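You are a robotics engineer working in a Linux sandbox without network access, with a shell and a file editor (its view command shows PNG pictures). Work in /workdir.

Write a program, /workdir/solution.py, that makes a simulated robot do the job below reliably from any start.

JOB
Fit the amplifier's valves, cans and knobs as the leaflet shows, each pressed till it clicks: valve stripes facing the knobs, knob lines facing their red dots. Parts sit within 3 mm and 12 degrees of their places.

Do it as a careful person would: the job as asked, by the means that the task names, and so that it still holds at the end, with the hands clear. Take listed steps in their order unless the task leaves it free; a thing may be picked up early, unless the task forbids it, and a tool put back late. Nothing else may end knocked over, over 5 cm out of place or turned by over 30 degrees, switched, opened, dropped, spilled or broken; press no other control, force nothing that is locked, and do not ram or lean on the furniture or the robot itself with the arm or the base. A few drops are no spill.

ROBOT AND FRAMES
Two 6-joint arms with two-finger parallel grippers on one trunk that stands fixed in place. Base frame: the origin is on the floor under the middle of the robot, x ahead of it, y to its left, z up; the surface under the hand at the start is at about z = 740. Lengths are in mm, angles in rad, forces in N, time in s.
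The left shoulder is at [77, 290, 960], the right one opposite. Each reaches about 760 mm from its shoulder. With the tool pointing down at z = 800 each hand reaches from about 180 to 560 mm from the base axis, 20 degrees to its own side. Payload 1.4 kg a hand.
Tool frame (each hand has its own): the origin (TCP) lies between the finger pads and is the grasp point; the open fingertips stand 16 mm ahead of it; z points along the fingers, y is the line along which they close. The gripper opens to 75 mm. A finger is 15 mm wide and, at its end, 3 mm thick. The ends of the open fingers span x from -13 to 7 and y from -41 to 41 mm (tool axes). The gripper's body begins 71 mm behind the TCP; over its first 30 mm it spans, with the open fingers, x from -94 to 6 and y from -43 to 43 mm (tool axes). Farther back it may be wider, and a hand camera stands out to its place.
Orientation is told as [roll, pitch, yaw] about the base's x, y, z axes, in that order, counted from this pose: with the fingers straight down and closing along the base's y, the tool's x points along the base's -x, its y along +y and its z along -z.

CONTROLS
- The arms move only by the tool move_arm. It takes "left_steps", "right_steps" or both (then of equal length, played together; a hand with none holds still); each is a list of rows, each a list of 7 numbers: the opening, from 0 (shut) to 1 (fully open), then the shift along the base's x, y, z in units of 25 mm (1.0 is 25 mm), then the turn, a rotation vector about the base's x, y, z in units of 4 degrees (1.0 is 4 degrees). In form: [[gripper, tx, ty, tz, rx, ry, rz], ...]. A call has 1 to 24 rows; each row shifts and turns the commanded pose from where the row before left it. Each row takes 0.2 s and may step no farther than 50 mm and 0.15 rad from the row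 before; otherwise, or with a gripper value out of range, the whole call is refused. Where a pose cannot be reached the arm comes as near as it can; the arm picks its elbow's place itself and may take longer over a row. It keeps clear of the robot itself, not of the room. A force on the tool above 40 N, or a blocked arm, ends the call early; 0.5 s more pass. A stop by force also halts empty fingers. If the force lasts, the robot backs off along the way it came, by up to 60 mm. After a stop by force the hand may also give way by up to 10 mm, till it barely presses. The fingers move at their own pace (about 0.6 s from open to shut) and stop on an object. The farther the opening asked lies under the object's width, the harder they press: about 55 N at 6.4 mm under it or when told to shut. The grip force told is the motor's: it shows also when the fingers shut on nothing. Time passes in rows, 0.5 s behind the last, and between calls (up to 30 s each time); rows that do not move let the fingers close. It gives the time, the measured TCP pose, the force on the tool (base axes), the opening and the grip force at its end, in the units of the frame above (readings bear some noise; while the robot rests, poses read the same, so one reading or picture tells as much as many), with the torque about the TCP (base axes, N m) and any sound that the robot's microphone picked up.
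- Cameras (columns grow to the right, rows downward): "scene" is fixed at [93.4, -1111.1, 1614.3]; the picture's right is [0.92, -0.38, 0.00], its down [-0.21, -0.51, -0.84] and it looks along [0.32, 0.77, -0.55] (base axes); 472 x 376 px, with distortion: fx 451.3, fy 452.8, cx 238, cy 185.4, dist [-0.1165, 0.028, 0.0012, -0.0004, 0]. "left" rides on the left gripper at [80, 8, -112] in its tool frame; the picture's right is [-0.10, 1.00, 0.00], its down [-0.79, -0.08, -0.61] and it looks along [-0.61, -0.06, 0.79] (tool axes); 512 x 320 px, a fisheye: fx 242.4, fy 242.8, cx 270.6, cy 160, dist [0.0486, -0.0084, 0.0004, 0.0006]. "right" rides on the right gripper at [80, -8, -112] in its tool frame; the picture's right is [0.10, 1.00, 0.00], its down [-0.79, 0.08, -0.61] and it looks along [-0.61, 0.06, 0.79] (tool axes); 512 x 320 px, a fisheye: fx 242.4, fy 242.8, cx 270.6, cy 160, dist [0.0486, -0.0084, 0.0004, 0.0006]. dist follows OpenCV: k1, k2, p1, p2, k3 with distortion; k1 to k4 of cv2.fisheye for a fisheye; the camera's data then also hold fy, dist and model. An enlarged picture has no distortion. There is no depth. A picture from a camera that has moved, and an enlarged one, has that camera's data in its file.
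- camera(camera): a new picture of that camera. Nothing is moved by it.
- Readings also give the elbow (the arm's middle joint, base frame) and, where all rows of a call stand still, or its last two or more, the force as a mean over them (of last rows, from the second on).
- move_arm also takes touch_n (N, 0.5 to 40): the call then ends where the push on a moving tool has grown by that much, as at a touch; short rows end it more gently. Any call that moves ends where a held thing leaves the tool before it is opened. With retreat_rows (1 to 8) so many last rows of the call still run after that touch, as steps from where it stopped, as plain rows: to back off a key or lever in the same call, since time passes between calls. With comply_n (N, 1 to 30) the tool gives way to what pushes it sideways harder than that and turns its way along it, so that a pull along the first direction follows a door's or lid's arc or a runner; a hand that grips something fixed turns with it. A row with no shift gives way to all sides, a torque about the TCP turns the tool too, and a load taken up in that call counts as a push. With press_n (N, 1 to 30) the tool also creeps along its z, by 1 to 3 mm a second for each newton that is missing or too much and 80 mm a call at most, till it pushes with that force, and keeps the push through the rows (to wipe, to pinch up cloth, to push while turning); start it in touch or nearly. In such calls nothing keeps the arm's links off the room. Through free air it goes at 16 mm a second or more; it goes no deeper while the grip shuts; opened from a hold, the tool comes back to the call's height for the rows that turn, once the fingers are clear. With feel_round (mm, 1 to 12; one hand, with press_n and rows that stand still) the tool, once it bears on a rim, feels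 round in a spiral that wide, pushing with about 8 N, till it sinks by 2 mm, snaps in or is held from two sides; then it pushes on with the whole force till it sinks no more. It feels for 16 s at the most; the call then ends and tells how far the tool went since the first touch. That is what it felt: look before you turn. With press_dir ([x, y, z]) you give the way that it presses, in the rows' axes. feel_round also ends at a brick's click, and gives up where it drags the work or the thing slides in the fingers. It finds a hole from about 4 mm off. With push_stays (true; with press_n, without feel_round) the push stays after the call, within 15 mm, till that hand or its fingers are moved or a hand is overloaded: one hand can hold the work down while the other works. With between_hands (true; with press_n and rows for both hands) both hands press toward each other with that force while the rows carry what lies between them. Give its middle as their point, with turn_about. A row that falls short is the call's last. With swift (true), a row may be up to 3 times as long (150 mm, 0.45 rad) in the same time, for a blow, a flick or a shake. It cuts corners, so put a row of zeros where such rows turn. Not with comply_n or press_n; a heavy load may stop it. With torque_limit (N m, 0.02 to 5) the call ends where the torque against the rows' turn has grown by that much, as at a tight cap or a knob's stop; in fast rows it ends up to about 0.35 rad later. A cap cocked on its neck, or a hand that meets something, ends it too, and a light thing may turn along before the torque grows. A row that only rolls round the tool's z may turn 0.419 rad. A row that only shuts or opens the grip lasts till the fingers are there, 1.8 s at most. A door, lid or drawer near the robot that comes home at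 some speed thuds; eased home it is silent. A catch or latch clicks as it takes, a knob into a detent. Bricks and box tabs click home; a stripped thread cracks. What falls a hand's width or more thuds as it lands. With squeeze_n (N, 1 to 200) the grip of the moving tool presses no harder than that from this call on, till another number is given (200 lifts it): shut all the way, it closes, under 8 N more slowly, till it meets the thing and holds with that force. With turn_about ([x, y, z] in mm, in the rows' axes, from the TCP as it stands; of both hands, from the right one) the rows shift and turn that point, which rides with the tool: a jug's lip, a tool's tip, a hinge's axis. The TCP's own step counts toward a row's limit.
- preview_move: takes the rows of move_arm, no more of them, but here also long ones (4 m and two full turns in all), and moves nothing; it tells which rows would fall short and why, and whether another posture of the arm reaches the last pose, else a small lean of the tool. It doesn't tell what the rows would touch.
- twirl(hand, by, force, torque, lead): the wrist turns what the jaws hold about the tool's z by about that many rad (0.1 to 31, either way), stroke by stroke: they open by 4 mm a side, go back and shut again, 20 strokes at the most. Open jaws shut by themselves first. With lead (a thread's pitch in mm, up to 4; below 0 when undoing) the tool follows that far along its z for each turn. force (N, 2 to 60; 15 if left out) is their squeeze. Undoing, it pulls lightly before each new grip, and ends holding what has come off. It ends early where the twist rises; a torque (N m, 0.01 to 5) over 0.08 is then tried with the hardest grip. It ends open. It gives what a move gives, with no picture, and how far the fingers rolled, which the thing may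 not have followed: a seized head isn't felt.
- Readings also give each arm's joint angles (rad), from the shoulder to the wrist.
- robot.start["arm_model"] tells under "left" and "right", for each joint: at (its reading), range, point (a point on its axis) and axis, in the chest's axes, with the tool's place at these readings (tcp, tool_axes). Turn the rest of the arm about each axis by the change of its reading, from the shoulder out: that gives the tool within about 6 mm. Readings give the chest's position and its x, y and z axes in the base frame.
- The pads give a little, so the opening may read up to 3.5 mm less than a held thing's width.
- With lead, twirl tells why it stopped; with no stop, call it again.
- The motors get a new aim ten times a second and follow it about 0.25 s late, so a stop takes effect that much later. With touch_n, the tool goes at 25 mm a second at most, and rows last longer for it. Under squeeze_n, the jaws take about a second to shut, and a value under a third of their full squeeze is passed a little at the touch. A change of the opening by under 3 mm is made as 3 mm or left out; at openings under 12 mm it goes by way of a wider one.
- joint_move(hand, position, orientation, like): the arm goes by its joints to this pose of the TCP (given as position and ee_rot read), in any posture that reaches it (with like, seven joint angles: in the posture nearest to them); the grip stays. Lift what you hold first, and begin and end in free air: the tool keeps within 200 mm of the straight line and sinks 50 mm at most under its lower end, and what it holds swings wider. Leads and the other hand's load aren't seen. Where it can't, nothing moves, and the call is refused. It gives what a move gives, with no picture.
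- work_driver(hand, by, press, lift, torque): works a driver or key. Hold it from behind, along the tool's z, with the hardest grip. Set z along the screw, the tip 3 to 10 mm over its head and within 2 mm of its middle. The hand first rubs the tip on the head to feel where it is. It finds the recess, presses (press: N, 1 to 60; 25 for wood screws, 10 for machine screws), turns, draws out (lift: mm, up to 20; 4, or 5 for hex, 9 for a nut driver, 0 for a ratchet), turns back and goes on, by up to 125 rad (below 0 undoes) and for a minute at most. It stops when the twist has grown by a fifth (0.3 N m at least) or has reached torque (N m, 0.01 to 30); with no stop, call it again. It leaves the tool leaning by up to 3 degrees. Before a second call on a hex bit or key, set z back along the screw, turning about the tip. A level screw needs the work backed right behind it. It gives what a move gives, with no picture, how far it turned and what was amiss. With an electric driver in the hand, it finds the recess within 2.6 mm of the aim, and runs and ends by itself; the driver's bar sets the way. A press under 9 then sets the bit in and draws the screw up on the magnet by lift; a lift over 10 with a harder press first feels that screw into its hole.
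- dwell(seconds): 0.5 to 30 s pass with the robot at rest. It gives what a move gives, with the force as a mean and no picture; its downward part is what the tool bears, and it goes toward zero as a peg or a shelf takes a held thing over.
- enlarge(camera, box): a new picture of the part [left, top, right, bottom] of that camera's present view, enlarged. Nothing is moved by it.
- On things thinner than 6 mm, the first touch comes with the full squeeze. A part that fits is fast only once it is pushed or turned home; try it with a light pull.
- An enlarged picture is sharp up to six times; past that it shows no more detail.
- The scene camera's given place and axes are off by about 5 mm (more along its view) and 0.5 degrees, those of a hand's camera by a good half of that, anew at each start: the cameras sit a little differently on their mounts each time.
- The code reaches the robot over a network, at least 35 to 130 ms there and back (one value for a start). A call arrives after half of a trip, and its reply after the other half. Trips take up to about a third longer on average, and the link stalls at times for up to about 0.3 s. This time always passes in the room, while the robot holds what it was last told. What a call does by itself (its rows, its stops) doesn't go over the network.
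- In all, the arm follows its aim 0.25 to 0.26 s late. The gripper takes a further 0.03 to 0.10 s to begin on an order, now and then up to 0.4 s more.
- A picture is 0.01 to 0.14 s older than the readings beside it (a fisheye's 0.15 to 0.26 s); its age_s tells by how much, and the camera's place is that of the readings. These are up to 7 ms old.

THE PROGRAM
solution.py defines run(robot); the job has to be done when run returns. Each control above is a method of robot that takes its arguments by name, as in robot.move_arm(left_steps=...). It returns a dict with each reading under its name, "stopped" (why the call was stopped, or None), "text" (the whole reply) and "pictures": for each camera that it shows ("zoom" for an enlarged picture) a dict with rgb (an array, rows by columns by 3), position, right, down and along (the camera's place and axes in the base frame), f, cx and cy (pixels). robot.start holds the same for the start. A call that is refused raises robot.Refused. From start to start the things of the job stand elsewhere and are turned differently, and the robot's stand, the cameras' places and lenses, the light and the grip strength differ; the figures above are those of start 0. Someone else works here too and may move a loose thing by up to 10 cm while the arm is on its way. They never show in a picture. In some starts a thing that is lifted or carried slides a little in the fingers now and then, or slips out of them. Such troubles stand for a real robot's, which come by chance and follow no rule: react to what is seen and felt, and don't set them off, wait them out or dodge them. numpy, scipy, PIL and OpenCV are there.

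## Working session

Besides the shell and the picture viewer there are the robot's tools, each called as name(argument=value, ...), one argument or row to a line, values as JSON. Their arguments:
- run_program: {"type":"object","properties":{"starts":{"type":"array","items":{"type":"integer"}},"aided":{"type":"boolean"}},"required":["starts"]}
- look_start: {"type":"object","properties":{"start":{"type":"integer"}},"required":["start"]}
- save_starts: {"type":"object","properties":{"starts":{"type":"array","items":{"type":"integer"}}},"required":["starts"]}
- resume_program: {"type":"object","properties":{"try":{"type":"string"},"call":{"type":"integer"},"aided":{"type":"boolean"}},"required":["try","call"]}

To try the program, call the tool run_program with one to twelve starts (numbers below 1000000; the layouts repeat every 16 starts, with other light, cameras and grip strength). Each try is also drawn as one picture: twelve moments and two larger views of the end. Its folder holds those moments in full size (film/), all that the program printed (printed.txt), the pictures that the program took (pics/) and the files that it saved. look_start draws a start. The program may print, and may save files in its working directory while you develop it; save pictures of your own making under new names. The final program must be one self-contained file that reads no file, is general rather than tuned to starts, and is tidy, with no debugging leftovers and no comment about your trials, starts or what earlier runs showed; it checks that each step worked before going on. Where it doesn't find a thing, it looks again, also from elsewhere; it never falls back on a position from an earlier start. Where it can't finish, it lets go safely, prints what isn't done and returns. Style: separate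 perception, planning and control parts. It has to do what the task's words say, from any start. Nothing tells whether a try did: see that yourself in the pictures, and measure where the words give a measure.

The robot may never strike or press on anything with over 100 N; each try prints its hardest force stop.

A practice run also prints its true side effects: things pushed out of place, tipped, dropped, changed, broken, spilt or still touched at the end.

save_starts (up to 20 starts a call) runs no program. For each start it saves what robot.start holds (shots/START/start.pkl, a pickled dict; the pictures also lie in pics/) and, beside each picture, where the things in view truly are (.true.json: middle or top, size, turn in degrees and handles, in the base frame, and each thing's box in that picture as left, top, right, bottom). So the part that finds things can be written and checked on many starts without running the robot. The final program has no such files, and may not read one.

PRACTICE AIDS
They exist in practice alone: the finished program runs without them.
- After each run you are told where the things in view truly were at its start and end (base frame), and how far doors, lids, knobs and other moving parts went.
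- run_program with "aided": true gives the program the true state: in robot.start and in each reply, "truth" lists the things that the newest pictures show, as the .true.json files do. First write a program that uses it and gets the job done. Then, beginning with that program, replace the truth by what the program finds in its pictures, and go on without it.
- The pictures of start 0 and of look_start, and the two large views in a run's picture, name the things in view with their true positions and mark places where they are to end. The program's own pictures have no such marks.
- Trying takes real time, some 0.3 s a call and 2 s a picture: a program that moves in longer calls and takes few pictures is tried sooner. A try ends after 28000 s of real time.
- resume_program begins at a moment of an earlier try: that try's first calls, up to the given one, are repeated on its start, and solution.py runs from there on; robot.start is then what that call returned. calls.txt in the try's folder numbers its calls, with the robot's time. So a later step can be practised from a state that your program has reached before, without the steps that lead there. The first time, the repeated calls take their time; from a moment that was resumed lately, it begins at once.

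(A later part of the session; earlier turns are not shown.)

```bash
cd /workdir; sed -n 1,300p src/e_planning.py
```

```text
# ======================================================================================
# Planning: room around the arms, paths, viewpoints and grasps
# ======================================================================================

FINGER = np.array([
    (6, 14, 2), (2, 14, 2), (-2, 14, 2), (5.7, 9, 2.3), (-6, 9, 2.3), (5.3, 3, 2.7), (-2, 3, 2.7), (-10, 2, 2.7),
    (5, -4, 3.2), (-5, -5, 3.3), (-15, -5, 3.3), (4, -12, 4.3), (-8, -13, 4.5), (-21, -13, 4.5),
    (2, -22, 6.3), (-13, -23, 6.5), (-28, -23, 6.5), (0, -33, 9.5), (-19, -34, 9.5), (-37, -34, 9),
    (-3, -49, 13.5), (-26, -49, 13.5), (-48, -49, 12), (-68, -54, 10), (-86, -57, 9)], float)
PALM = np.array([(x, y, -77, 18) for x in (-2, -30, -56, -82) for y in (-30, 0, 30)]
                + [(-44, 0, z, 36) for z in (-105, -135, -165)] + [(-82, 0, -98, 20)]
                + [(x, 0, -122, 14) for x in (0, 22, 44, 64)], float)
TRAVEL_Z = 866.0
FIXED_SOLIDS = [box(np.eye(4), (-500, -1500, 0), (1500, 1500, TABLE_Z - 1.5)),
                box(np.eye(4), (-200, -400, 0), (150, 400, 1000)), box(np.eye(4), (-200, -110, 0), (90, 110, 1400))]
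ANY_PARTS = box(np.eye(4), (250, -700, 0), (900, 700, 846))


def hand_balls(hand, opening):
    """Balls (x, y, z, radius) that cover a hand, in its tool frame."""
    x, z, r = FINGER.T
    fingers = [np.stack([x, side * (opening / 2 + r), z, r], 1) for side in (-1, 1)]
    sliders = [(x, side * (opening / 2 + 18), -69, 13) for x in (0, -28, -56, -84) for side in (-1, 1)]
    return np.vstack(fingers + [sliders, PALM, (87, 8 * SIDE[hand], -121, 26)])


def part_balls(kind, T):
    """Balls that roughly cover a part."""
    rows = [(*apply(T, (0, 0, z)), 1.15 * r) for r, low, high in kind.drums
            for z in np.linspace(low + min(r, high - low) / 2, high - min(r, high - low) / 2, int((high - low) / r) + 1)]
    return np.array(rows)


def arm_balls(calibration, hand, q, carried):
    """Centres and radii of balls that cover an arm at q, with those `carried` in its tool frame."""
    tool, points, axes = arm_chain(hand, q + calibration.joint_error(hand, q))
    _, shoulder, elbow, wrist, neck, _ = np.moveaxis(points, -2, 0)
    crook = elbow + 55 * unit(np.cross(wrist - elbow, axes[..., 1, :]))
    motor = SIDE[hand] * axes[..., 4, :]
    links = [shoulder + (elbow - shoulder) * k for k in (0.82, 1)]
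    links += [crook + (wrist - crook) * k for k in (0, 0.2, 0.4, 0.6, 0.8, 1)]
    links += [0.85 * neck + 0.15 * wrist + motor * k for k in (0, 32, 60)]
    centres = np.concatenate([apply(tool, carried[:, :3]), np.stack(links, -2)], -2)
    return (apply(calibration.base(hand, calibration.terms[hand]), centres),
            np.concatenate([carried[:, 3], [55] * 3, [45] * 8]))


def ball_gap(a, a_radii, b, b_radii):
    """The least gap between two sets of balls."""
    square = np.sum(a**2, -1)[..., :, None] + np.sum(b**2, -1)[..., None, :] - 2 * a @ np.swapaxes(b, -1, -2)
    return np.min(np.sqrt(np.maximum(square, 0)) - a_radii[:, None] - b_radii, (-2, -1))


class Room:
    """What one arm must keep clear of: solids, and the other arm as balls."""
    FAR = 40.0

    def __init__(self, calibration, hand, solids, other_arm=None):
        self.calibration, self.hand, self.solids, self.other_arm = calibration, hand, FIXED_SOLIDS + solids, other_arm

    def overhead(self):
        """The room above all places where a part may stand."""
        return Room(self.calibration, self.hand, [ANY_PARTS])

    def gaps(self, centres, radii):
        """The gap between each ball and the solids, up to FAR."""
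        gaps = np.full(centres.shape[:-1], self.FAR)
        radii = np.broadcast_to(radii, gaps.shape)
        for solid in self.solids:
            reach = np.abs(solid.pose[:3, :3]) @ solid.half + self.FAR / 2
            near = np.abs(centres[..., 2] - solid.pose[2, 3]) < reach[2] + radii
            for k in (0, 1):
                near &= np.abs(centres[..., k] - solid.pose[k, 3]) < reach[k] + radii
            gaps[near] = np.minimum(gaps[near], solid.distance(centres[near]) - radii[near])
        return gaps

    def clearance(self, q, carried):
        """The arm's least gap to anything, for each row of joint angles."""
        out = []
        for rows in np.array_split(q, len(q) // 200 + 1):
            centres, radii = arm_balls(self.calibration, self.hand, rows, carried)
            gap = self.gaps(centres, radii).min(-1, initial=self.FAR)
            if self.other_arm is not None:
                gap = np.minimum(gap, ball_gap(centres, radii, *self.other_arm))
            out.append(gap)
        return np.concatenate(out)

    def rate(self, tools, carried, wanted=None):
        """Joint margin and clearance at tool poses; the clearance is -FAR where they are out of reach."""
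        q, margin = self.calibration.joints(self.hand, tools)
        within = margin > 0.03 if wanted is None else wanted & (margin > 0.03)
        gap = np.full(len(q), -self.FAR)
        gap[within] = self.clearance(q[within], carried)
        return margin, gap


def joint_travel(a, b):
    """About how far (mm) the hand moves between two postures."""
    return np.linalg.norm((b - a) * [480, 480, 400, 240, 190, 130], axis=-1)


def clear_run(rooms, start, goal, carried):
    """A test for straight runs between postures, which must gain room as they leave the start and the goal."""
    ends = [room.clearance(np.array([start, goal]), carried) for room in rooms]

    def clear(a, b):
        q = np.linspace(a, b, int(joint_travel(a, b) / 10) + 2)
        gained = 0.08 * np.stack([joint_travel(start, q), joint_travel(goal, q)], 1)
        return all(np.all(room.clearance(q, carried) >= np.minimum((end + gained).min(1) - 1, 16))
                   for room, end in zip(rooms, ends))

    return clear


def sprout(hand, tree, start, goal, rng):
    """A path of a tree of paths and a posture to extend it by: toward a random posture, or by a short lift."""
    branch = tree[rng.integers(len(tree))]
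    aim, margin = backward(hand, shifted(forward(hand, branch[-1]), rng.uniform(8, 50) * unit(rng.normal(size=3) + UP)))
    if margin > 0.01 and rng.uniform() < 3 / (3 + len(tree)) + 0.1:
        return branch, aim
    aim = start + rng.uniform() * (goal - start) + rng.normal(size=6) * [0.25, 0.3, 0.3, 0.4, 0.4, 0.5]
    aim = np.clip(aim - [0, 0.3, 0, 0, 0, 0], JOINT_LOW + [0, 0.5, 0.8, 0.1, 0.3, 0.1], JOINT_HIGH - [0, 0, 0.4, 0.1, 0.3, 0.1])
    branch = min(tree, key=lambda path: joint_travel(path[-1], aim))
    return branch, branch[-1] + (aim - branch[-1]) * min(1, rng.uniform(40, 250) / joint_travel(branch[-1], aim))


def plan_path(rooms, start, goal, carried, rng):
    """Postures from start to goal with straight runs between them that are clear in each room, or None."""
    clear = clear_run(rooms, start, goal, carried)
    if clear(start, goal):
        return [start, goal]
    trees = [[[start]], [[goal]]]
    for attempt in range(500):
        grown, other = trees[attempt % 2], trees[1 - attempt % 2]
        branch, aim = sprout(rooms[0].hand, grown, start, goal, rng)
        if not clear(branch[-1], aim):
            continue
        grown.append(branch + [aim])
        meets = min(other, key=lambda path: joint_travel(path[-1], aim))
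        if clear(aim, meets[-1]):
            path = branch + [aim] + meets[::-1]
            path = path[::-1] if attempt % 2 else path
            short, i = [start], 0
            while i < len(path) - 1:
                i = next(j for j in range(len(path) - 1, i, -1) if j == i + 1 or clear(path[i], path[j]))
                short.append(path[i])
            return short
    return None


def lifted(room, q, carried):
    """A posture above q in which the hand would pass over loose parts; q itself if there is none."""
    tool = room.calibration.tool(room.hand, q)
    rise = TRAVEL_Z - np.min(apply(tool, carried[:, :3])[:, 2] - carried[:, 3])
    inward = unit((SHOULDERS[room.hand] - tool[:3, 3]) * [1, 1, 0])
    shifts = np.array([rise * (share * UP + back * inward) for share in (1, 0.6) for back in (0, 0.5, 1)])
    tools = pose(tool[:3, :3], tool[:3, 3] + shifts)
    margin, gap = room.rate(tools, carried)
    good = room.calibration.joints(room.hand, tools)[0][(margin > 0.05) & (gap > 16) & (rise > 15)]
    return next((high for high in good if clear_run([room], q, high, carried)(q, high)), good[0] if len(good) else q)


def plan_trip(room, start, goal, carried, rng):
    """Postures that lead to the goal, well above the table unless the way is short; or None."""
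    stops = [start, goal]
    if joint_travel(start, goal) > 170:
        stops[1:1] = [lifted(room, q, carried) for q in stops]
    path = []
    for a, b in zip(stops, stops[1:]):
        leg = plan_path([room, room.overhead()], a, b, carried, rng) or plan_path([room], a, b, carried, rng)
        if not leg:
            return None
        path += leg[1:] * (a is not b)
    return path


def plan_escape(room, tool, carried):
    """The best short straight way out of a tight place, as a tool pose; or None."""
    back = -tool[:3, 2]
    ways = np.vstack([unit(np.array([back, UP, back + UP])), all_axes(40)])
    tools = pose(tool[:3, :3], tool[:3, 3] + ways[:, None] * np.array([5, 10, 20, 30, 45])[:, None])
    margin, gap = (values.reshape(len(ways), -1) for values in room.rate(tools.reshape(-1, 4, 4), carried))
    worth = 2 * np.minimum(gap, 6).min(1) + np.minimum(gap, 12).mean(1) + 2 * ways @ (back + UP)
    worth[margin.min(1) <= 0.03] = -np.inf
    return tools[np.argmax(worth), -1] if np.isfinite(worth.max()) else None


def viewpoints(room, target, distances, carried, rng, flattest, count=8000):
    """Clear postures whose camera sees the target past the fingers, and the tool's pose in each."""
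    azimuth = rng.uniform(-np.pi, np.pi, count)
    height = rng.uniform(np.sin(flattest * DEG), 1, count)
    outward = np.stack([np.cos(azimuth) * np.sqrt(1 - height**2), np.sin(azimuth) * np.sqrt(1 - height**2), height], 1)
    sight = along_axis(-outward, target + outward * rng.uniform(*distances, (count, 1)))
    aside = turn(2, rng.uniform(-np.pi, np.pi, count)) @ turn(1, rng.uniform(-0.3, 0.3, count)) \
        @ turn(0, rng.uniform(-0.4, -0.2, count))
    tools = sight @ pose(aside) @ inverse(room.calibration.mount(room.hand))
    q, margin = room.calibration.joints(room.hand, tools)
    good = np.flatnonzero((margin > 0.08) & (np.abs(q[:, 4] - np.pi / 2) < 1.1))[:1200]
    good = good[room.overhead().clearance(q[good], carried) > 16][:500]
    good = good[room.clearance(q[good], carried) > 20][:250]
    return q[good], tools[good]


def plan_view(room, now, carried, target, distances, earlier, worth, rng, flattest=25):
    """The best posture for another view of a target, or None. worth(eyes) rates places for the camera."""
    q, tools = viewpoints(room, target, distances, carried, rng, flattest)
    if len(q) == 0:
        return None
    eyes = apply(tools, room.calibration.mount(room.hand)[:3, 3])
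    cost = joint_travel(now, q) / 1500 + np.linalg.norm(eyes - target, axis=1) / 250 - worth(eyes)
    for view in earlier:
        alike = (unit(eyes - target) @ unit(view.camera[:3, 3] - target))
        cost += 2 * np.exp((np.abs(alike) - 1) / 0.18)
        cost += 0.5 * np.exp(-np.sum((q - view.q)[:, 3:]**2, 1) / 0.8) * (view.hand == room.hand)
    return q[np.argmin(cost)]


def clear_share(eyes, points, solids, balls):
    """The share of the points that each eye sees."""
    return 1 - hidden(eyes[:, None], points, solids, balls).mean(1)


def sight_worth(part, eyes, solids, balls, mark=2.0):
    """How much each eye would show of a part's outline and of where its mark may be."""
    kind = part.kind
    outline = lathe([(kind.pieces[0][0, 0], z) for z in (2, min(kind.top - 1, 18), kind.top * 0.8)], 60)
    worth = 4 * clear_share(eyes, apply(part.pose, outline), solids, balls)
    if kind.facing is not None:
        odds = np.roll(part.odds, 7).reshape(24, 15).sum(1)
        angles = 15 * np.flatnonzero(odds > 0.01)
        points, normals = mark_patches(kind)
        points, normals = apply(part.pose, points[3, angles]), normals[angles] @ part.pose[:3, :3].T
        seen = face_on(kind, eyes[:, None], points, normals) * ~hidden(eyes[:, None], points, solids, balls)
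        worth += mark * seen @ odds[odds > 0.01]
    return worth


ROLLS = 24
PITCHES = np.arange(-180, 180, 15) * DEG
HANDOVER_COST = 2.5
SWEEP_COST = 3.0
HARDEST_PRESS = 38.0
MEETING_ZONE = np.array([[270, -220, 820], [520, 220, 1060]])


def grasp_poses(roll, pitch, height, depth):
    """Tool poses in a part's frame, with the fingertips `depth` past a point of its axis."""
    roll, pitch, height, depth = np.broadcast_arrays(roll, pitch, height, depth)
    pad = PAD * [1, 1, 0] + (16 - depth[..., None]) * UP
    return pose(turn(2, roll) @ turn(1, pitch) @ TOOL_DOWN, height[..., None] * UP) @ pose(p=-pad)


def grip_depth(kind):
    return 10 if kind.top > 20 else 7


@functools.cache
def grasps_of(kind):
    """The usual grasps, by roll (first index) and by height and pitch (second index)."""
    pitch, height = np.meshgrid(PITCHES, kind.grips)
    return grasp_poses(np.arange(ROLLS)[:, None] * 2 * np.pi / ROLLS, pitch.ravel(), height.ravel(), grip_depth(kind))


def centred(grasp):
    """The grasp after the pads have brought the part's axis midway between them."""
    part = inverse(grasp)
    axis, point = part[:3, 2], part[:3, 3]
    point = point + axis * ((PAD - point) @ axis)
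    R = rotation(np.cross(axis, unit(axis * [1, 0, 1])))
    return inverse(pose(R, point * [1, 0, 1] - R @ point) @ part)


def gap_cost(gap):
    return np.where(gap > -1.5, 8 / np.maximum(gap, 2)**1.5 + 2 * np.maximum(2 - gap, 0), np.inf)


def margin_cost(margin):
    return np.where(margin > 0.03, 0.04 / np.maximum(margin, 0.03) + 25 * np.maximum(0.1 - margin, 0), np.inf)


def open_width(kind):
    return kind.width + 14


def backed_off(tools, by):
    return tools @ pose(p=-by * UP)


def stay_cost(room, kind, part, tools, opening, lift):
    """The cost of each tool pose for taking a part from its pose, or for leaving it there:
    the open hand moves along its fingers, and the shut hand straight up."""
    opened, shut = hand_balls(room.hand, opening), hand_balls(room.hand, kind.width)
    margin, gap = room.rate(tools, opened)
    for poses, carried in ((backed_off(tools, 20), opened), (backed_off(tools, 45), opened),
                           (shifted(tools, lift / 2 * UP), shut), (shifted(tools, lift * UP), shut)):
        more = room.rate(poses, carried, np.isfinite(gap_cost(gap)))
        margin, gap = np.minimum(margin, more[0]), np.minimum(gap, more[1])
    cost = gap_cost(gap) + margin_cost(margin)
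    some = np.isfinite(cost)
    cost[some] += 0.5 * gap_cost(own_gap(kind, (inverse(part) @ tools)[some], opened))
```

```bash
cd /workdir; sed -n 300,540p src/e_planning.py
```

```text
    cost[some] += 0.5 * gap_cost(own_gap(kind, (inverse(part) @ tools)[some], opened))
    return cost


def own_gap(kind, grasps, opened):
    """The open hand's least gap to the part itself, on its way in."""
    centres = apply(np.array([backed_off(grasps, by) for by in (0, 15, 30)]), opened[:, :3])
    gaps = [solid.distance(centres) - opened[:, 3] for solid in part_solids(kind, np.eye(4))]
    return np.min(gaps, (0, 1, 3), initial=99)


def pressing_lead(hand, q):
    """How far each soft joint's command must lead for each newton that the pads push down with."""
    tool, points, axes = arm_chain(hand, q)
    return np.sum(np.cross(apply(tool, PAD)[..., None, :] - points, -UP) * axes, -1) / 1000 / JOINT_STIFFNESS


def fit_costs(room, kind, home, grasps):
    """The cost of fitting a part with each grasp."""
    tools = (home @ grasps).reshape(-1, 4, 4)
    cost = stay_cost(room, kind, home, tools, open_width(kind) - 4, kind.hover + 8)
    q = room.calibration.joints(room.hand, tools)[0]
    lead = HARDEST_PRESS * pressing_lead(room.hand, q)
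    beyond = np.maximum(np.maximum(JOINT_LOW - q - lead, q + lead - JOINT_HIGH).max(-1) + 0.05, 0)
    cost += 1.5 * np.abs(lead).max(-1) + 15 * beyond + 1.5 * (1 + tools[:, 2, 2])
    return cost.reshape(grasps.shape[:-2])


def can_seat(room, kind, tool):
    """Whether a hand that holds a part can be at a tool pose at all."""
    q, margin = room.calibration.joints(room.hand, tool[None])
    return margin[0] > 0 and room.clearance(q, hand_balls(room.hand, kind.width))[0] > -2


def hands_gap(kind, hand, mine, others):
    """The gap between both open hands, for grasps of the one and of the other on the same part."""
    a, b = (np.float32(hand_balls(h, open_width(kind))) for h in (hand, OTHER[hand]))
    relative = np.float32(inverse(mine) @ others)
    return np.concatenate([ball_gap(a[:, :3], a[:, 3], apply(some, b[:, :3]), b[:, 3])
                           for some in np.array_split(relative, len(relative) // 200 + 1)])


def meeting_cost(gap):
    return np.where(gap > 3, HANDOVER_COST + 1.5 * gap_cost(gap - 2), np.inf)


@functools.cache
def grasp_costs(kind):
    """What counts against each usual height and pitch by itself."""
    return 0.5 * gap_cost(own_gap(kind, grasps_of(kind)[0], hand_balls("left", open_width(kind))))


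@functools.cache
def handover_costs(kind):
    """The cost of a handover by the right hand's roll from the left's, the left's grasp and the right's."""
    grasps = grasps_of(kind)
    parts = along_axis(all_axes(80), MEETING_ZONE.mean(0)) @ pose(p=-kind.middle)
    left, right = (np.float32(backward(hand, parts[:, None, None] @ grasps)[1] > 0.15) for hand in HANDS)
    ways = np.array([np.tensordot(left, np.roll(right, -roll, 1), ((0, 1), (0, 1))) for roll in range(ROLLS)])
    own = grasp_costs(kind)
    apart = np.einsum("ai,rbi->rab", grasps[0, :, :3, 2], grasps[:, :, :3, 2]) < 0.5
    roll, a, b = np.nonzero((ways >= 3) & apart & (own[:, None] + own < 2))
    costs = np.full(ways.shape, np.inf)
    costs[roll, a, b] = meeting_cost(hands_gap(kind, "left", grasps[0, a], grasps[roll, b])) + 6 / ways[roll, a, b]
    return costs


def grasp_values(rooms, kind, home):
    """For each hand, the cost from each usual grasp until the part is home, by way of any handovers."""
    values = {hand: fit_costs(rooms[hand], kind, home, grasps_of(kind)) for hand in HANDS}
    if kind.facing is None:
        values = {hand: np.tile(value.min(0), (ROLLS, 1)) for hand, value in values.items()}
    costs, own = handover_costs(kind), grasp_costs(kind)
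    for _ in range(3):
        for roll in range(ROLLS):
            values["left"] = np.minimum(values["left"], np.min(
                costs[roll] + np.roll(values["right"] + own, -roll, 0)[:, None], 2))
            values["right"] = np.minimum(values["right"], np.min(
                costs[roll].T + np.roll(values["left"] + own, roll, 0)[:, None], 2))
    return values


def expected_values(part, values):
    """The values of grasps by their roll from a part's x, given the odds of where its mark is."""
    odds = np.roll(part.odds, 180 // ROLLS).reshape(ROLLS, -1).sum(1)
    expected = sum(chance * np.roll(np.minimum(values, 20), roll, 0) for roll, chance in enumerate(odds))
    on_base = np.repeat(np.array(part.kind.grips) < 20, len(PITCHES))
    return expected + 1.0 * on_base * (part.kind.is_valve and not part.oriented(20))


@dataclass
class Pick:
    cost: float
    hand: str = None
    way: np.ndarray = None      # tool poses from the approach to the grasp
    opening: float = 0.0
    grasp: np.ndarray = None    # the grasp once the fingers have lined the part up


def pick_options(room, part, values, shunned):
    """Tool poses that would grip a part, the grasps that they give and their costs, the cheapest first.
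    A lying part may be met askew, as it swivels between the closing fingers."""
    kind, lying = part.kind, part.lying
    up = np.arctan2(part.pose[2, 1], part.pose[2, 0]) if lying else 0.0
    options = np.meshgrid(up + np.arange(0, 360, 7.5) * DEG, np.arange(len(PITCHES)), np.arange(len(kind.grips)),
                          (0, 3, 6) if lying else (0,), np.array((0, -15, 15, -30, 30) if lying else (0,)) * DEG)
    roll, pitch, grip, shallow, askew = (option.ravel() for option in options)
    height = np.array(kind.grips)[grip]
    grasps = grasp_poses(roll, PITCHES[pitch], height, np.maximum(grip_depth(kind) - shallow, 3))
    pivot = apply(part.pose, height[:, None] * UP)
    tools = pose(turn(2, askew), pivot) @ shifted(part.pose @ grasps, -pivot)
    cost = expected_values(part, values)[np.rint(roll * ROLLS / (2 * np.pi)).astype(int) % ROLLS, grip * len(PITCHES) + pitch]
    cost += 0.02 * shallow**2 + 9 * askew**2 + 1.5 * np.abs(tools[:, 2, 1])
    for tool in shunned:
        cost += 3 * np.exp(-np.sum((tools - tool)[:, :3, :3]**2, (1, 2)))
    order = np.flatnonzero((tools[:, 2, 2] < -0.15) & (room.calibration.joints(room.hand, tools)[1] > 0.03))
    order = order[np.argsort(cost[order])]
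    return tools[order], grasps[order], cost[order]


def sweep_ways(room, part, tools, opening, side):
    """Ways for the open hand to come down round a lying part and to draw it aside with one finger,
    away from what it lies against; and their costs."""
    kind, opened = part.kind, hand_balls(room.hand, opening)
    aside = side * unit(tools[:, :3, 1] * [1, 1, 0])
    slack = (opening - kind.width) / 2
    entry = shifted(tools, (slack - 5) * aside + 0.55 * kind.width / 2 * UP + 5 * UP)
    ends = shifted(tools, (slack + 11) * aside)
    ways = np.stack([backed_off(entry, 45), entry, shifted(entry, 16 * aside), ends], 1)
    core = apply(part.pose, np.linspace(0.1, 0.9, 5)[:, None] * kind.top * UP) + (slack + 11) * aside[:, None]
    free = room.gaps(core + 8 * UP, kind.width / 2).min(1) > 2
    cost = np.where(free, SWEEP_COST, np.inf)
    for poses in (ways[:, 1], ways[:, 3], ways[:, 2], ways[:, 0], shifted(ends, 30 * UP)):
        margin, gap = room.rate(poses, opened, np.isfinite(cost))
        cost += 0.4 * (gap_cost(gap) + margin_cost(margin))
    some = np.isfinite(cost)
    cost[some] += 0.5 * gap_cost(own_gap(kind, inverse(part.pose) @ entry[some], opened))
    return ways, cost


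def plan_pick(room, part, values, shunned):
    """The best way for a hand to pick a part up, unlike the `shunned` tool poses."""
    kind, best = part.kind, Pick(np.inf)
    tools, grasps, costs = pick_options(room, part, values, shunned)
    for some in np.array_split(np.arange(len(costs)), len(costs) // 300 + 1):
        if len(some) == 0 or costs[some[0]] + 0.4 > best.cost:
            break
        ways = np.stack([backed_off(tools[some], 45), tools[some]], 1)
        choices = [(opening, ways, stay_cost(room, kind, part.pose, tools[some], opening, 30))
                   for opening in kind.width + np.array((8, 14, 24) if part.lying else (8, 14))]
        if part.lying and costs[some[0]] + SWEEP_COST < min(best.cost, *((costs[some] + cost).min() for _, _, cost in choices)):
            choices += [(kind.width + 16, *sweep_ways(room, part, tools[some], kind.width + 16, side)) for side in (-1, 1)]
        for opening, ways, cost in choices:
            k = np.argmin(costs[some] + cost)
            if costs[some[k]] + cost[k] < best.cost:
                best = Pick(costs[some[k]] + cost[k], room.hand, ways[k], opening, grasps[some[k]])
    return best


def plan_rest(room, kind, grasp, rng, count=6000):
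    """The tool pose that sets a held part down on a free piece of the table, or None.
    If the hand cannot lay it flat, it may be let go on an edge."""
    lean = rng.choice((0, 0, 0, 0, -15, 15, -30, 30, -45, 45), count) * DEG
    tilt = lean + rng.choice((90,) if kind.is_valve else (0, 90, 180), count) * DEG
    R = turn(2, rng.uniform(0, 7, count)) @ turn(1, tilt) @ turn(2, rng.uniform(0, 7, count))
    depth = np.max([radius * np.abs(np.sin(tilt)) - (z - kind.top / 2) * np.cos(tilt)
                    for radius, *ends in kind.drums for z in ends], 0)
    middles = np.stack([rng.uniform(340, 600, count), SIDE[room.hand] * rng.uniform(100, 500, count), TABLE_Z + depth + 1], 1)
    parts = pose(R, middles) @ pose(p=-kind.middle)
    space = np.min([solid.distance(middles) for solid in room.solids[1:]], 0) - kind.top / 2
    cost = np.where(space > 25, 30 / np.maximum(space, 1) + 1 - R[:, 2, 2] + 8 * np.abs(lean), np.inf)
    some = np.isfinite(cost)
    cost[some] += stay_cost(room, kind, parts[some], parts[some] @ grasp, open_width(kind), 30)
    return parts[np.argmin(cost)] @ grasp if np.isfinite(cost.min()) else None


def meeting_poses(room, kind, grasp, rng):
    """Poses between the arms at which a hand can hold a part and let go of it, and what counts against each."""
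    parts = pose(Rotation.random(4000, rng).as_matrix(), rng.uniform(*MEETING_ZONE, (4000, 3))) @ pose(p=-kind.middle)
    carried = np.vstack([hand_balls(room.hand, open_width(kind)), part_balls(kind, inverse(grasp))])
    margin, gap = room.rate(parts @ grasp, carried)
    margin = np.minimum(margin, room.calibration.joints(room.hand, backed_off(parts @ grasp, 60))[1])
    keep = np.flatnonzero((margin > 0.1) & (gap > 15))[:400]
    return parts[keep], margin_cost(margin[keep]) + (apply(parts[keep], kind.middle)[:, 2] - TABLE_Z) / 300


def plan_showing(room, now, part, grasp, rng):
    """A posture that turns a held part's unseen sides toward the other arm's camera, or None."""
    kind, directions = part.kind, all_axes(120)
    hand = hand_balls(room.hand, kind.width)
    worth = sight_worth(Part(kind, np.eye(4), part.odds), kind.middle + 220 * directions, [],
                        (apply(grasp, hand[:, :3]), hand[:, 3]), 8)
    parts, cost = meeting_poses(room, kind, grasp, rng)
    if len(parts) == 0:
        return None
    middles = apply(parts, kind.middle)
    toward = unit(unit(SHOULDERS[OTHER[room.hand]] + (80, 0, 0) - middles) + 0.8 * UP)
    near = np.exp((np.einsum("pi,pij,dj->pd", toward, parts[:, :3, :3], directions) - 1) / 0.08)
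    q = room.calibration.joints(room.hand, parts @ grasp)[0]
    cost += joint_travel(now, q) / 800 - near @ worth / near.sum(1) + np.abs(middles[:, 1] - 60 * SIDE[room.hand]) / 200
    return q[np.argmin(cost)]


@dataclass
class Meeting:
    cost: float
    giver: np.ndarray = None    # the giver's posture
    grasp: np.ndarray = None    # the taker's grasp


def plan_meeting(rooms, kind, giver, grasp, values, rng):
    """Where the giver should hold a part, and how the other hand should take it."""
    taker, calibration = OTHER[giver], rooms[giver].calibration
    grasps = grasps_of(kind).reshape(-1, 4, 4)
    cost = (values + grasp_costs(kind)).ravel()
    some = np.flatnonzero(np.isfinite(cost) & (grasps[:, :3, 2] @ grasp[:3, 2] < 0.6))
    cost = cost[some] + meeting_cost(hands_gap(kind, giver, grasp, grasps[some]))
    keep = np.argsort(cost)[:250]
    grasps, cost = grasps[some[keep]], cost[keep]

    parts, holding = meeting_poses(rooms[giver], kind, grasp, rng)
    tools = parts[:, None] @ grasps
    cost = cost + holding[:, None] \
        + margin_cost(np.minimum(*(calibration.joints(taker, backed_off(tools, by))[1] for by in (0, 60))) - 0.05)
    for k, j in zip(*np.unravel_index(np.argsort(cost, None)[:300], cost.shape)):
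        if not np.isfinite(cost[k, j]):
            break
        ways = {hand: calibration.joints(hand, np.array([tool, backed_off(tool, 60)]))[0]
                for hand, tool in ((giver, parts[k] @ grasp), (taker, tools[k, j]))}
        hands = {hand: hand_balls(hand, open_width(kind)) for hand in HANDS}
        (a, a_radii), (b, b_radii) = (arm_balls(calibration, hand, ways[hand], hands[hand]) for hand in HANDS)
        links = len(hands[giver])
        apart = min(ball_gap(a[0, links:], a_radii[links:], b[0], b_radii), ball_gap(a[0], a_radii, b[0, links:], b_radii[links:]))
        if apart > 15 and all(rooms[hand].clearance(ways[hand], hands[hand]).min() > 12 for hand in HANDS):
            return Meeting(cost[k, j], ways[giver][0], grasps[j])
    return Meeting(np.inf)
```

```bash
cd /workdir; sed -n 1,280p src/g_job.py
```

```text
# ======================================================================================
# The job
# ======================================================================================

class Rig:
    """Moves the arms through the scene and looks at it. At most one part is held at a time."""
    SEEN_BALLS = 70     # a hand's camera sees only so many of its own arm's balls

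    def __init__(self, robot):
        self.scene = Scene()
        self.calibration = self.scene.calibration
        self.arms = Arms(robot, self.calibration)
        self.rng = np.random.default_rng(0)
        self.holder = self.part = self.grasp = None

    def hold(self, hand, part, grasp):
        self.holder, self.part, self.grasp = hand, part, grasp

    def held(self):
        """The held part, at the pose that the readings give."""
        self.part.pose = self.arms.tool(self.holder) @ inverse(self.grasp)
        return self.part

    def carried(self, hand):
        balls = hand_balls(hand, self.arms.width(hand))
        return np.vstack([balls, part_balls(self.part.kind, inverse(self.grasp))]) if hand == self.holder else balls

    def arm(self, hand, tools=()):
        """Balls that cover an arm where it is and at the tool poses."""
        q = [self.arms.joints(hand)] + [self.calibration.joints(hand, T)[0] for T in tools]
        centres, radii = arm_balls(self.calibration, hand, np.array(q), self.carried(hand))
        return centres.reshape(-1, 3), np.tile(radii, len(q))

    def body(self, hand):
        """Balls that cover an arm without what it holds."""
        return arm_balls(self.calibration, hand, self.arms.joints(hand), hand_balls(hand, self.arms.width(hand)))

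    def room(self, hand, other_tools=()):
        return Room(self.calibration, hand, self.scene.obstacles(), self.arm(OTHER[hand], other_tools))

    def rooms_alone(self, without=None):
        """Each arm's room with the other arm out of the way."""
        return {hand: Room(self.calibration, hand, self.scene.obstacles(without)) for hand in HANDS}

    def go(self, hand, q):
        path = plan_trip(self.room(hand), self.arms.joints(hand), q, self.carried(hand), self.rng)
        if not path and OTHER[hand] != self.holder and self.park(OTHER[hand]):
            path = plan_trip(self.room(hand), self.arms.joints(hand), q, self.carried(hand), self.rng)
        if not path:
            raise Trouble(f"the {hand} arm finds no clear way")
        self.arms.travel(hand, path)

    def go_to(self, hand, tool):
        q, margin = self.calibration.joints(hand, tool)
        if margin < 0.01:
            raise Trouble(f"the {hand} arm cannot reach its goal")
        self.go(hand, q)

    def park(self, hand):
        """Takes an arm out of the way; tells whether it had to move."""
        q = self.calibration.joints(hand, pose(turn(2, 0.5 * SIDE[hand]) @ TOOL_DOWN, (250, 400 * SIDE[hand], 960)))[0]
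        if joint_travel(q, self.arms.joints(hand)) < 30:
            return False
        path = plan_trip(self.room(hand), self.arms.joints(hand), q, self.carried(hand), self.rng)
        if not path:
            raise Trouble(f"the {hand} arm finds no way to its resting place")
        self.arms.follow(hand, path)
        return True

    def make_way(self, hand, tools):
        """Parks the other arm if it is near where this one is going."""
        centres, radii = self.arm(hand, tools)
        count = len(radii) // (len(tools) + 1)
        if ball_gap(centres[count:], radii[count:], *self.arm(OTHER[hand])) < 60:
            self.park(OTHER[hand])

    def escape(self, hand):
        """Draws a hand out from among things."""
        room, carried = self.room(hand), self.carried(hand)
        for _ in range(2):
            if room.clearance(self.arms.joints(hand)[None], carried)[0] < 10:
                tool = plan_escape(room, self.arms.tool(hand), carried)
                if tool is not None:
                    self.arms.slide(hand, tool, 8)

    def look(self, hand, target, radius, search=False):
        view = self.arms.look(hand, target, radius)
        view.balls = tuple(np.concatenate([own[:self.SEEN_BALLS], other]) for own, other in zip(self.body(hand), self.body(OTHER[hand])))
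        view.labels = self.scene.segmenter(view.rgb, view.scale(target))
        self.scene.fix_on_plate(view, search)
        return view

    def move_to_view(self, hand, target, distances, earlier, worth=None, other_tools=(), flattest=25):
        """Takes a camera to a new view of the target; tells whether there was one."""
        solids, balls = self.scene.solids(), self.body(OTHER[hand])
        worth = worth or (lambda eyes: 4 * clear_share(eyes, target + 80 * CIRCLE[::30] + 20 * UP, solids, balls))
        q = plan_view(self.room(hand, other_tools), self.arms.joints(hand), self.carried(hand),
                      target, distances, earlier, worth, self.rng, flattest)
        if q is None:
            return False
        try:
            self.go(hand, q)
        except Trouble as trouble:
            print(f"Leaving out a view: {trouble}.")
            self.escape(hand)
            return False
        return True

    def move_to_part(self, hand, part, earlier, other_tools=(), mark=2.0, flattest=15):
        """Takes a camera to a new view of a part."""
        solids, balls = self.scene.solids(part), self.body(OTHER[hand])
        if len(other_tools):
            q = self.calibration.joints(OTHER[hand], other_tools[0])[0]
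            balls = arm_balls(self.calibration, OTHER[hand], q, hand_balls(OTHER[hand], self.arms.width(OTHER[hand])))
        return self.move_to_view(hand, part.middle, (150, 330), earlier,
                                 lambda eyes: sight_worth(part, eyes, solids, balls, mark), other_tools, flattest)

    def find_amplifier(self, hand):
        """Views of the amplifier's plate, as many as it takes to calibrate the arm."""
        views, placed, count = [], 0, max(1, 6 - len(self.calibration.sightings[hand]))
        self.park(OTHER[hand])
        for attempt in range(count + 8):
            if placed or (self.calibration.places and attempt < 2):
                target, radius, distances = self.calibration.amplifier[:3, 3], 150, (200, 300)
            else:
                target, radius, distances = np.array([470, 0, PLATE_Z]) + 100 * CIRCLE[attempt * 137 % 360] * (attempt > 1), 210, (260, 330)
            if self.move_to_view(hand, target, distances, views, flattest=40 if placed else 55):
                views.append(self.look(hand, target, radius, search=True))
                placed += views[-1].dots >= 12
            if placed == count:
                return views
        raise Trouble("the amplifier is not to be seen")

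    def scan(self, hand, views, enough):
        """Adds views of the leaflet, and of a hand's side of the table until all of it is seen well enough."""
        mine = []
        self.park(OTHER[hand])
        for _ in range(10):
            target, seen = self.scene.least_seen(views, SIDE[hand])
            if seen > enough:
                break
            if self.move_to_view(hand, target, (260, 400), mine[-3:], flattest=35):
                mine.append(self.look(hand, target, 210))
                views.append(mine[-1])
        for side in (-1, 1) * (self.scene.leaflet is None):
            target = np.array([780, 130 * side + 60 * SIDE[hand], 860])
            if self.move_to_view(hand, target, (380, 520), [], flattest=15):
                views.append(self.look(hand, target, 330))

    def survey(self):
        """Looks over the whole table, and again more closely while a thing is missing."""
        views = []
        for sweep, enough in enumerate((2.2, 3.6)):
            for hand in HANDS[::(-1) ** sweep]:
                views += [] if sweep else self.find_amplifier(hand)
                self.scan(hand, views, enough)
            for view in views:
                if not view.dots:
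                    view.move_to(self.calibration.camera(view))
                view.slack = 1.5
            self.scene.map(views)
            if self.scene.complete():
                return

    def review(self):
        """Looks the amplifier over to see that the fitted parts are still in their places."""
        views, target = [], self.calibration.amplifier[:3, 3] + 20 * UP
        for hand in HANDS:
            self.park(OTHER[hand])
            for _ in range(2):
                if self.move_to_view(hand, target, (230, 330), views, flattest=40):
                    views.append(self.look(hand, target, 170))
        self.scene.strike_missing(views)


class Fitter(Rig):
    """The skills of the job, each of which checks that it worked."""
    ATTEMPTS = 14
    PRESSES = (25, 30, 35, 39, 43)
    SEARCH = [(0, 0, 0), (0, 0, 0), (1.3, 0, 0), (-1.3, 0, 0), (0, 1.3, 0), (0, -1.3, 0), (0, 0, 10), (0, 0, -10)]  # x, y, degrees

    def __init__(self, robot):
        super().__init__(robot)
        self.shunned = []   # tool poses of the picks tried since the last part went home

    def examine(self, part, hand):
        """Looks closely at a loose part and at what is round it."""
        views, middle = [], part.middle
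        self.make_way(hand, [pose(TOOL_DOWN, middle * [0.7, 1, 1] + 120 * UP)])
        for _ in range(3):
            if self.move_to_part(hand, part, views):
                views.append(self.look(hand, middle, 105))
        self.scene.revise_near(views, middle)
        if part not in self.scene.loose:
            raise Trouble(f"a {part.kind.name} is not where it was")
        return views

    def choose(self, kind):
        """The part of a kind to fit next, its place, and the hand that should pick it."""
        if not self.scene.loose_parts(kind):
            self.survey()
        parts, places = self.scene.loose_parts(kind)[:3], self.scene.open_places(kind)
        if not parts:
            raise Trouble(f"no {kind.name} is to be seen")
        picks = {}
        for part, place in itertools.product(parts, places):
            rooms = self.rooms_alone(part)
            values = grasp_values(rooms, kind, self.scene.home(kind, place))
            picks[part, place] = min((plan_pick(rooms[hand], part, values[hand], self.shunned) for hand in HANDS),
                                     key=lambda pick: pick.cost)

        def total(choice):
            rest = [pick.cost for (part, place), pick in picks.items() if part is not choice[0] and place != choice[1]]
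            return 1.01 * min(picks[choice].cost, 50) + min(rest + [40])

        part, place = min(picks, key=total)
        return part, place, picks[part, place].hand or HANDS[int(part.middle[1] < 0)]

    def pick_up(self, part, place, hand):
        views, kind = self.examine(part, hand), part.kind
        rooms = self.rooms_alone(part)
        values = grasp_values(rooms, kind, self.scene.home(kind, place))
        pick = plan_pick(rooms[hand], part, values[hand], self.shunned)
        if pick.hand is None:
            raise Trouble(f"the {hand} hand cannot get at a {kind.name}")
        self.make_way(hand, pick.way)
        self.arms.set_opening(hand, pick.opening)
        self.shunned.append(pick.way[-1])
        self.go_to(hand, pick.way[0])
        way = self.sight_in(hand, part, views, pick.way)
        for tool in [backed_off(way[1], 22), backed_off(way[1], 8), *way[1:]]:
            self.arms.reach(hand, tool, 6, 1.5, 3)
        if np.linalg.norm(self.arms.miss(hand, way[-1])) > 4:
            raise Trouble(f"the {hand} hand is held up on its way to a {kind.name}")
        self.scene.loose.remove(part)
        part.may_have_rolled(10 if part.lying else 2)
        self.grip(hand, part, pick.grasp)
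        self.arms.slide(hand, shifted(self.arms.tool(hand), 30 * UP), 8)
        self.check_grip()

    def sight_in(self, hand, part, views, way):
        """The way to a part, corrected by a last look from where it begins."""
        view = self.look(hand, part.middle, 0.5 * part.kind.top + 35)
        solids = self.scene.solids(part)
        for earlier in views:
            earlier.slack = max(earlier.slack, 1.2)
        view.slack = 0.2
        T = fit_outlines(outlines_of(part.kind), part.pose, views + [view], solids, near_pose(part.kind, part.pose, 3, 0.03))[0]
        score, sight = agreement(part.kind, T[None], [view], solids)
        pad = apply(way[-1], PAD)
        shift = apply(T @ inverse(part.pose), pad) - pad
        if sight[0] > 0.25 and score[0] < 0.5 or np.linalg.norm(shift) > 5:
            self.shunned.pop()
            raise Trouble(f"a {part.kind.name} has moved")
        part.pose = shifted(part.pose, shift)
        return shifted(way, shift)

    def grip(self, hand, part, grasp):
        self.arms.shut(hand)
        self.hold(hand, part, grasp)
        self.check_grip()

    def gripping(self, hand, kind):
        return 0.6 * kind.width_at(kind.top - 6) < self.arms.width(hand) < kind.width + 4

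    def check_grip(self):
        if not self.gripping(self.holder, self.part.kind):
            raise Trouble(f"the {self.holder} hand has no proper hold of a {self.part.kind.name}")

    def look_at_held(self, hand):
        part = self.held()
        return self.look(hand, part.middle, 0.5 * part.kind.top + 60)

    def measure_held(self, views, play):
        """Learns from views how the held part sits in the fingers."""
        part, tool, solids = self.held(), self.arms.tool(self.holder), self.scene.solids()
        T, score, sight = fit_held(part.kind, part.pose, tool, views, solids, play)
        if sight > 0.2 and score < 0.45:
            raise Trouble(f"the {part.kind.name} does not sit in the {self.holder} hand as it should")
        part.pose = T
```

```bash
cd /workdir; sed -n 280,540p src/g_job.py
```

```text
        part.pose = T
        read_mark(part, views, solids)
        self.grasp = inverse(part.pose) @ tool

    def inspect(self):
        """Finds out how the held part sits and where its mark is."""
        hand = self.holder
        views = [self.look_at_held(hand)]
        self.measure_held(views, 1)
        for _ in range(3):
            if self.part.oriented(16):
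                break
            q = plan_showing(self.rooms_alone()[hand], self.arms.joints(hand), self.part, self.grasp, self.rng)
            if q is not None:
                self.make_way(hand, [self.calibration.tool(hand, q)])
                self.go(hand, q)
            views = [self.look_at_held(hand)]
            if self.move_to_part(OTHER[hand], self.held(), [], mark=12, flattest=-20):
                views.append(self.look_at_held(OTHER[hand]))
                views[-1].slack = 2.0
            self.measure_held(views, 2)

    def homes(self, place):
        """The poses at which the held part would be home."""
        home = self.scene.home(self.part.kind, place)
        return home @ pose(turn(2, np.arange(0, 360, 10 if self.part.kind.facing is None else 360) * DEG))

    def bring_home(self, place):
        """Fits the held part, after passing it between the hands until one can."""
        kind, rooms = self.part.kind, self.rooms_alone()
        values = grasp_values(rooms, kind, self.scene.home(kind, place))
        for _ in range(6):
            self.inspect()
            homes = self.homes(place)
            costs = fit_costs(rooms[self.holder], kind, homes[0], inverse(homes[0]) @ homes @ self.grasp)
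            direct = costs.min() if self.part.oriented(16) else np.inf
            meeting = Meeting(np.inf)
            if direct > HANDOVER_COST + 1:
                meeting = plan_meeting(rooms, kind, self.holder, self.grasp,
                                       expected_values(self.part, values[OTHER[self.holder]]), self.rng)
            if np.isfinite(direct) and direct <= meeting.cost:
                return self.fit(place, homes[np.argmin(costs)])
            if not np.isfinite(meeting.cost):
                break
            self.hand_over(meeting)
        self.put_down()
        raise Trouble(f"no hand could take the {kind.name} to its place")

    def hand_over(self, meeting):
        giver, taker, part, kind = self.holder, OTHER[self.holder], self.part, self.part.kind
        self.make_way(giver, [self.calibration.tool(giver, meeting.giver)])
        self.go(giver, meeting.giver)
        self.arms.set_opening(taker, open_width(kind))
        views = [self.look_at_held(giver)]
        if self.move_to_part(taker, self.held(), views, mark=0, flattest=-20):
            views.append(self.look_at_held(taker))
        self.go_to(taker, backed_off(self.held().pose @ meeting.grasp, 60))
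        views.append(self.look_at_held(taker))
        for view in views:
            view.slack = 3.0 if view.hand == giver else 1.0
        views[-1].slack = 0.2
        planned, solids = self.held().pose, self.scene.solids()
        T, score, _ = fit_held(kind, planned, self.arms.tool(giver), views, solids, 3)
        tool = T @ meeting.grasp
        if score < 0.5 or np.linalg.norm(apply(tool, PAD) - apply(planned @ meeting.grasp, PAD)) > 7:
            self.grasp = inverse(T) @ self.arms.tool(giver)
            raise Trouble(f"the {kind.name} has slid in the {giver} hand")
        for back in (30, 12, 0):
            self.arms.reach(taker, backed_off(tool, back), 8, 1.5, 3)
        grasp = centred(inverse(T) @ self.arms.tool(taker))
        self.arms.shut(taker)
        if not self.gripping(taker, kind):
            self.arms.set_opening(taker, open_width(kind))
            self.arms.slide(taker, backed_off(tool, 60))
            raise Trouble(f"the {taker} hand missed the {kind.name}")
        self.arms.set_opening(giver, open_width(kind))
        self.hold(taker, part, grasp)
        part.may_have_rolled(2)
        self.arms.slide(giver, backed_off(self.arms.tool(giver), 60), 10)
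        self.check_grip()

    def above(self, home, height):
        return shifted(home, height * UP) @ self.grasp

    def height(self):
        return self.held().pose[2, 3] - PLATE_Z

    def fit(self, place, home):
        """Brings the held part over its place, lets it in, presses it home and lets go."""
        hand, kind = self.holder, self.part.kind
        anchor = self.approach(home)
        try:
            self.insert(home, anchor)
            self.press()
        except Trouble:
            if self.gripping(hand, kind):
                self.arms.slide(hand, shifted(self.arms.tool(hand), max(kind.hover + 8 - self.height(), 1) * UP), 6)
            raise
        self.scene.fitted.append((kind, place))
        self.shunned = []
        self.let_go(open_width(kind) - 4)

    def approach(self, home):
        """Takes the held part to just above its place, after posting the other hand's camera
        where it sees that place. Gives that camera's view of the plate, or None."""
        hand, helper, kind = self.holder, OTHER[self.holder], self.part.kind
        low, high, places = kind.rim + 6, kind.hover + 8, len(self.calibration.places)
        way = [self.above(home, low), self.above(home, 0), self.above(home, high), backed_off(self.above(home, 0), 45)]
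        self.make_way(hand, way)
        self.go(hand, lifted(self.room(hand), self.calibration.joints(hand, way[2])[0], self.carried(hand)))
        views, anchor = [self.look(hand, home[:3, 3], 120, search=True)], None
        hovering = Part(kind, shifted(home, low * UP), self.part.odds)
        for _ in range(3):
            if self.move_to_part(helper, hovering, views, way, flattest=22):
                anchor = self.look(helper, home[:3, 3] + 15 * UP, 95, search=True)
                views.append(anchor)
                if anchor.dots >= 8:
                    break
        if not any(view.dots for view in views):
            self.find_amplifier(helper)
        if len(self.calibration.places) > places:
            raise Trouble("the amplifier has moved")
        self.go_to(hand, way[2])
        return anchor

    def insert(self, home, anchor):
        """Lines the held part up with its place and lets it in, trying round about if it does not go."""
        hand, kind = self.holder, self.part.kind
        self.arms.clicked()
        self.align(home, anchor, 3)
        self.arms.reach(hand, self.above(home, kind.hover + 6), 6, 1.5)
        for x, y, roll in self.SEARCH:
            aim = home @ pose(turn(2, roll * DEG), (x, y, 0))
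            self.arms.slide(hand, self.above(aim, kind.rim + 6), 6, 0.4)
            self.align(home, anchor, 1.5)
            if self.let_in(aim):
                return
        raise Trouble(f"the {kind.name} does not go into its place")

    def align(self, home, anchor, play):
        """Measures the held part against the plate, with both cameras if the other is at its post."""
        hand, kind = self.holder, self.part.kind
        views = [self.look_at_held(hand)]
        if anchor and joint_travel(anchor.q, self.arms.joints(anchor.hand)) < 6:
            views.append(self.look_at_held(anchor.hand))
            self.scene.fix_like(views[-1], anchor)
        for view in views:
            view.slack = view.slack if view.dots else 1.5
        self.measure_held(views, play)
        if not all(can_seat(self.rooms_alone()[hand], kind, self.above(home, height)) for height in (0, kind.rim + 6)):
            raise Trouble(f"the {kind.name} cannot be fitted as it is held")

    def let_in(self, home):
        """Lowers the held part gently, correcting it on the way; tells whether it went in."""
        hand, rim = self.holder, self.part.kind.rim
        tip = apply(inverse(self.grasp), -rim / 2 * UP)
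        for height in (rim + 3.5, rim + 2, rim + 1.5):
            self.arms.slide(hand, self.above(home, height), 3, 0.4)
            if np.linalg.norm(self.arms.miss(hand, self.above(home, height), tip)[:2]) < 0.7:
                break
        for height, stuck in ((rim - 7, rim - 2.5), (0, 5.5)):
            self.arms.slide(hand, self.above(home, height), 3)
            if self.height() > stuck:
                self.arms.push(hand, 6)
            if self.height() > stuck:
                self.arms.slide(hand, self.above(home, rim + 9), 5)
                return False
        return True

    def press(self):
        """Presses the held part down, harder each time, until it clicks."""
        q = self.arms.joints(self.holder)
        self.make_way(self.holder, self.calibration.tool(
            self.holder, q + np.array([[0.5], [1]]) * HARDEST_PRESS * pressing_lead(self.holder, q)))
        for force in self.PRESSES:
            self.arms.push(self.holder, force)
            if self.arms.clicked():
                return
        raise Trouble(f"the {self.part.kind.name} does not click")

    def let_go(self, opening):
        hand = self.holder
        self.arms.set_opening(hand, opening)
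        self.hold(None, None, None)
        self.arms.slide(hand, backed_off(self.arms.tool(hand), 45), 10)

    def put_down(self):
        """Sets the held part down on a free piece of the table."""
        hand, part = self.holder, self.part
        tool = plan_rest(self.rooms_alone()[hand], part.kind, self.grasp, self.rng)
        if tool is None:
            raise Trouble(f"there is nowhere to set the {part.kind.name} down")
        self.make_way(hand, [tool, shifted(tool, 30 * UP)])
        self.go_to(hand, shifted(tool, 30 * UP))
        self.arms.slide(hand, shifted(tool, 8 * UP), 6, 0.5)
        self.arms.slide(hand, tool, 3)
        self.scene.loose.append(Part(part.kind, self.held().pose))
        self.let_go(open_width(part.kind))

    def recover(self):
        """Gets both hands clear after trouble, keeping hold of a part if one is still held."""
        self.arms.wait()
        if self.holder and not self.gripping(self.holder, self.part.kind):
            hand, kind = self.holder, self.part.kind
            fallen = self.held().middle * [1, 1, 0] + 765 * UP
            self.scene.loose.append(Part(kind, pose(p=fallen - kind.middle)))
            self.hold(None, None, None)
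            self.arms.set_opening(hand, max(open_width(kind), self.arms.width(hand) + 8))
        for hand in sorted(HANDS, key=lambda hand: hand == self.holder):
            self.escape(hand)

    def fit_next(self, kind):
        """Fits one more part of a kind, trying again after trouble."""
        place, trouble, count = None, None, len(self.scene.fitted)
        for _ in range(self.ATTEMPTS):
            try:
                if trouble:
                    self.recover()
                if len(self.scene.fitted) > count:
                    return
                if not self.holder:
                    part, place, hand = self.choose(kind)
                    self.pick_up(part, place, hand)
                return self.bring_home(place)
            except Trouble as error:
                trouble = error
                print(f"Trying again: {trouble}.")
        raise trouble

    def finish(self):
        """Leaves nothing in the hands and takes them clear."""
        for _ in range(3):
            try:
                self.recover()
                if self.holder:
                    self.put_down()
                for hand in HANDS:
                    self.park(hand)
                return
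            except Trouble as trouble:
                print(f"While clearing the hands: {trouble}.")


def run(robot):
    fitter = Fitter(robot)
    try:
        for _ in range(3):
            for kind in KINDS:
                while fitter.scene.open_places(kind):
                    fitter.fit_next(kind)
            fitter.review()
            if not any(map(fitter.scene.open_places, KINDS)):
                break
    except Trouble as trouble:
        print(f"Stopping: {trouble}.")
    fitter.finish()
    missing = [kind.name for kind in KINDS for _ in fitter.scene.open_places(kind)]
    print("Not fitted: " + ", ".join(missing) + "." if missing else "All parts are fitted and have clicked home.")
```

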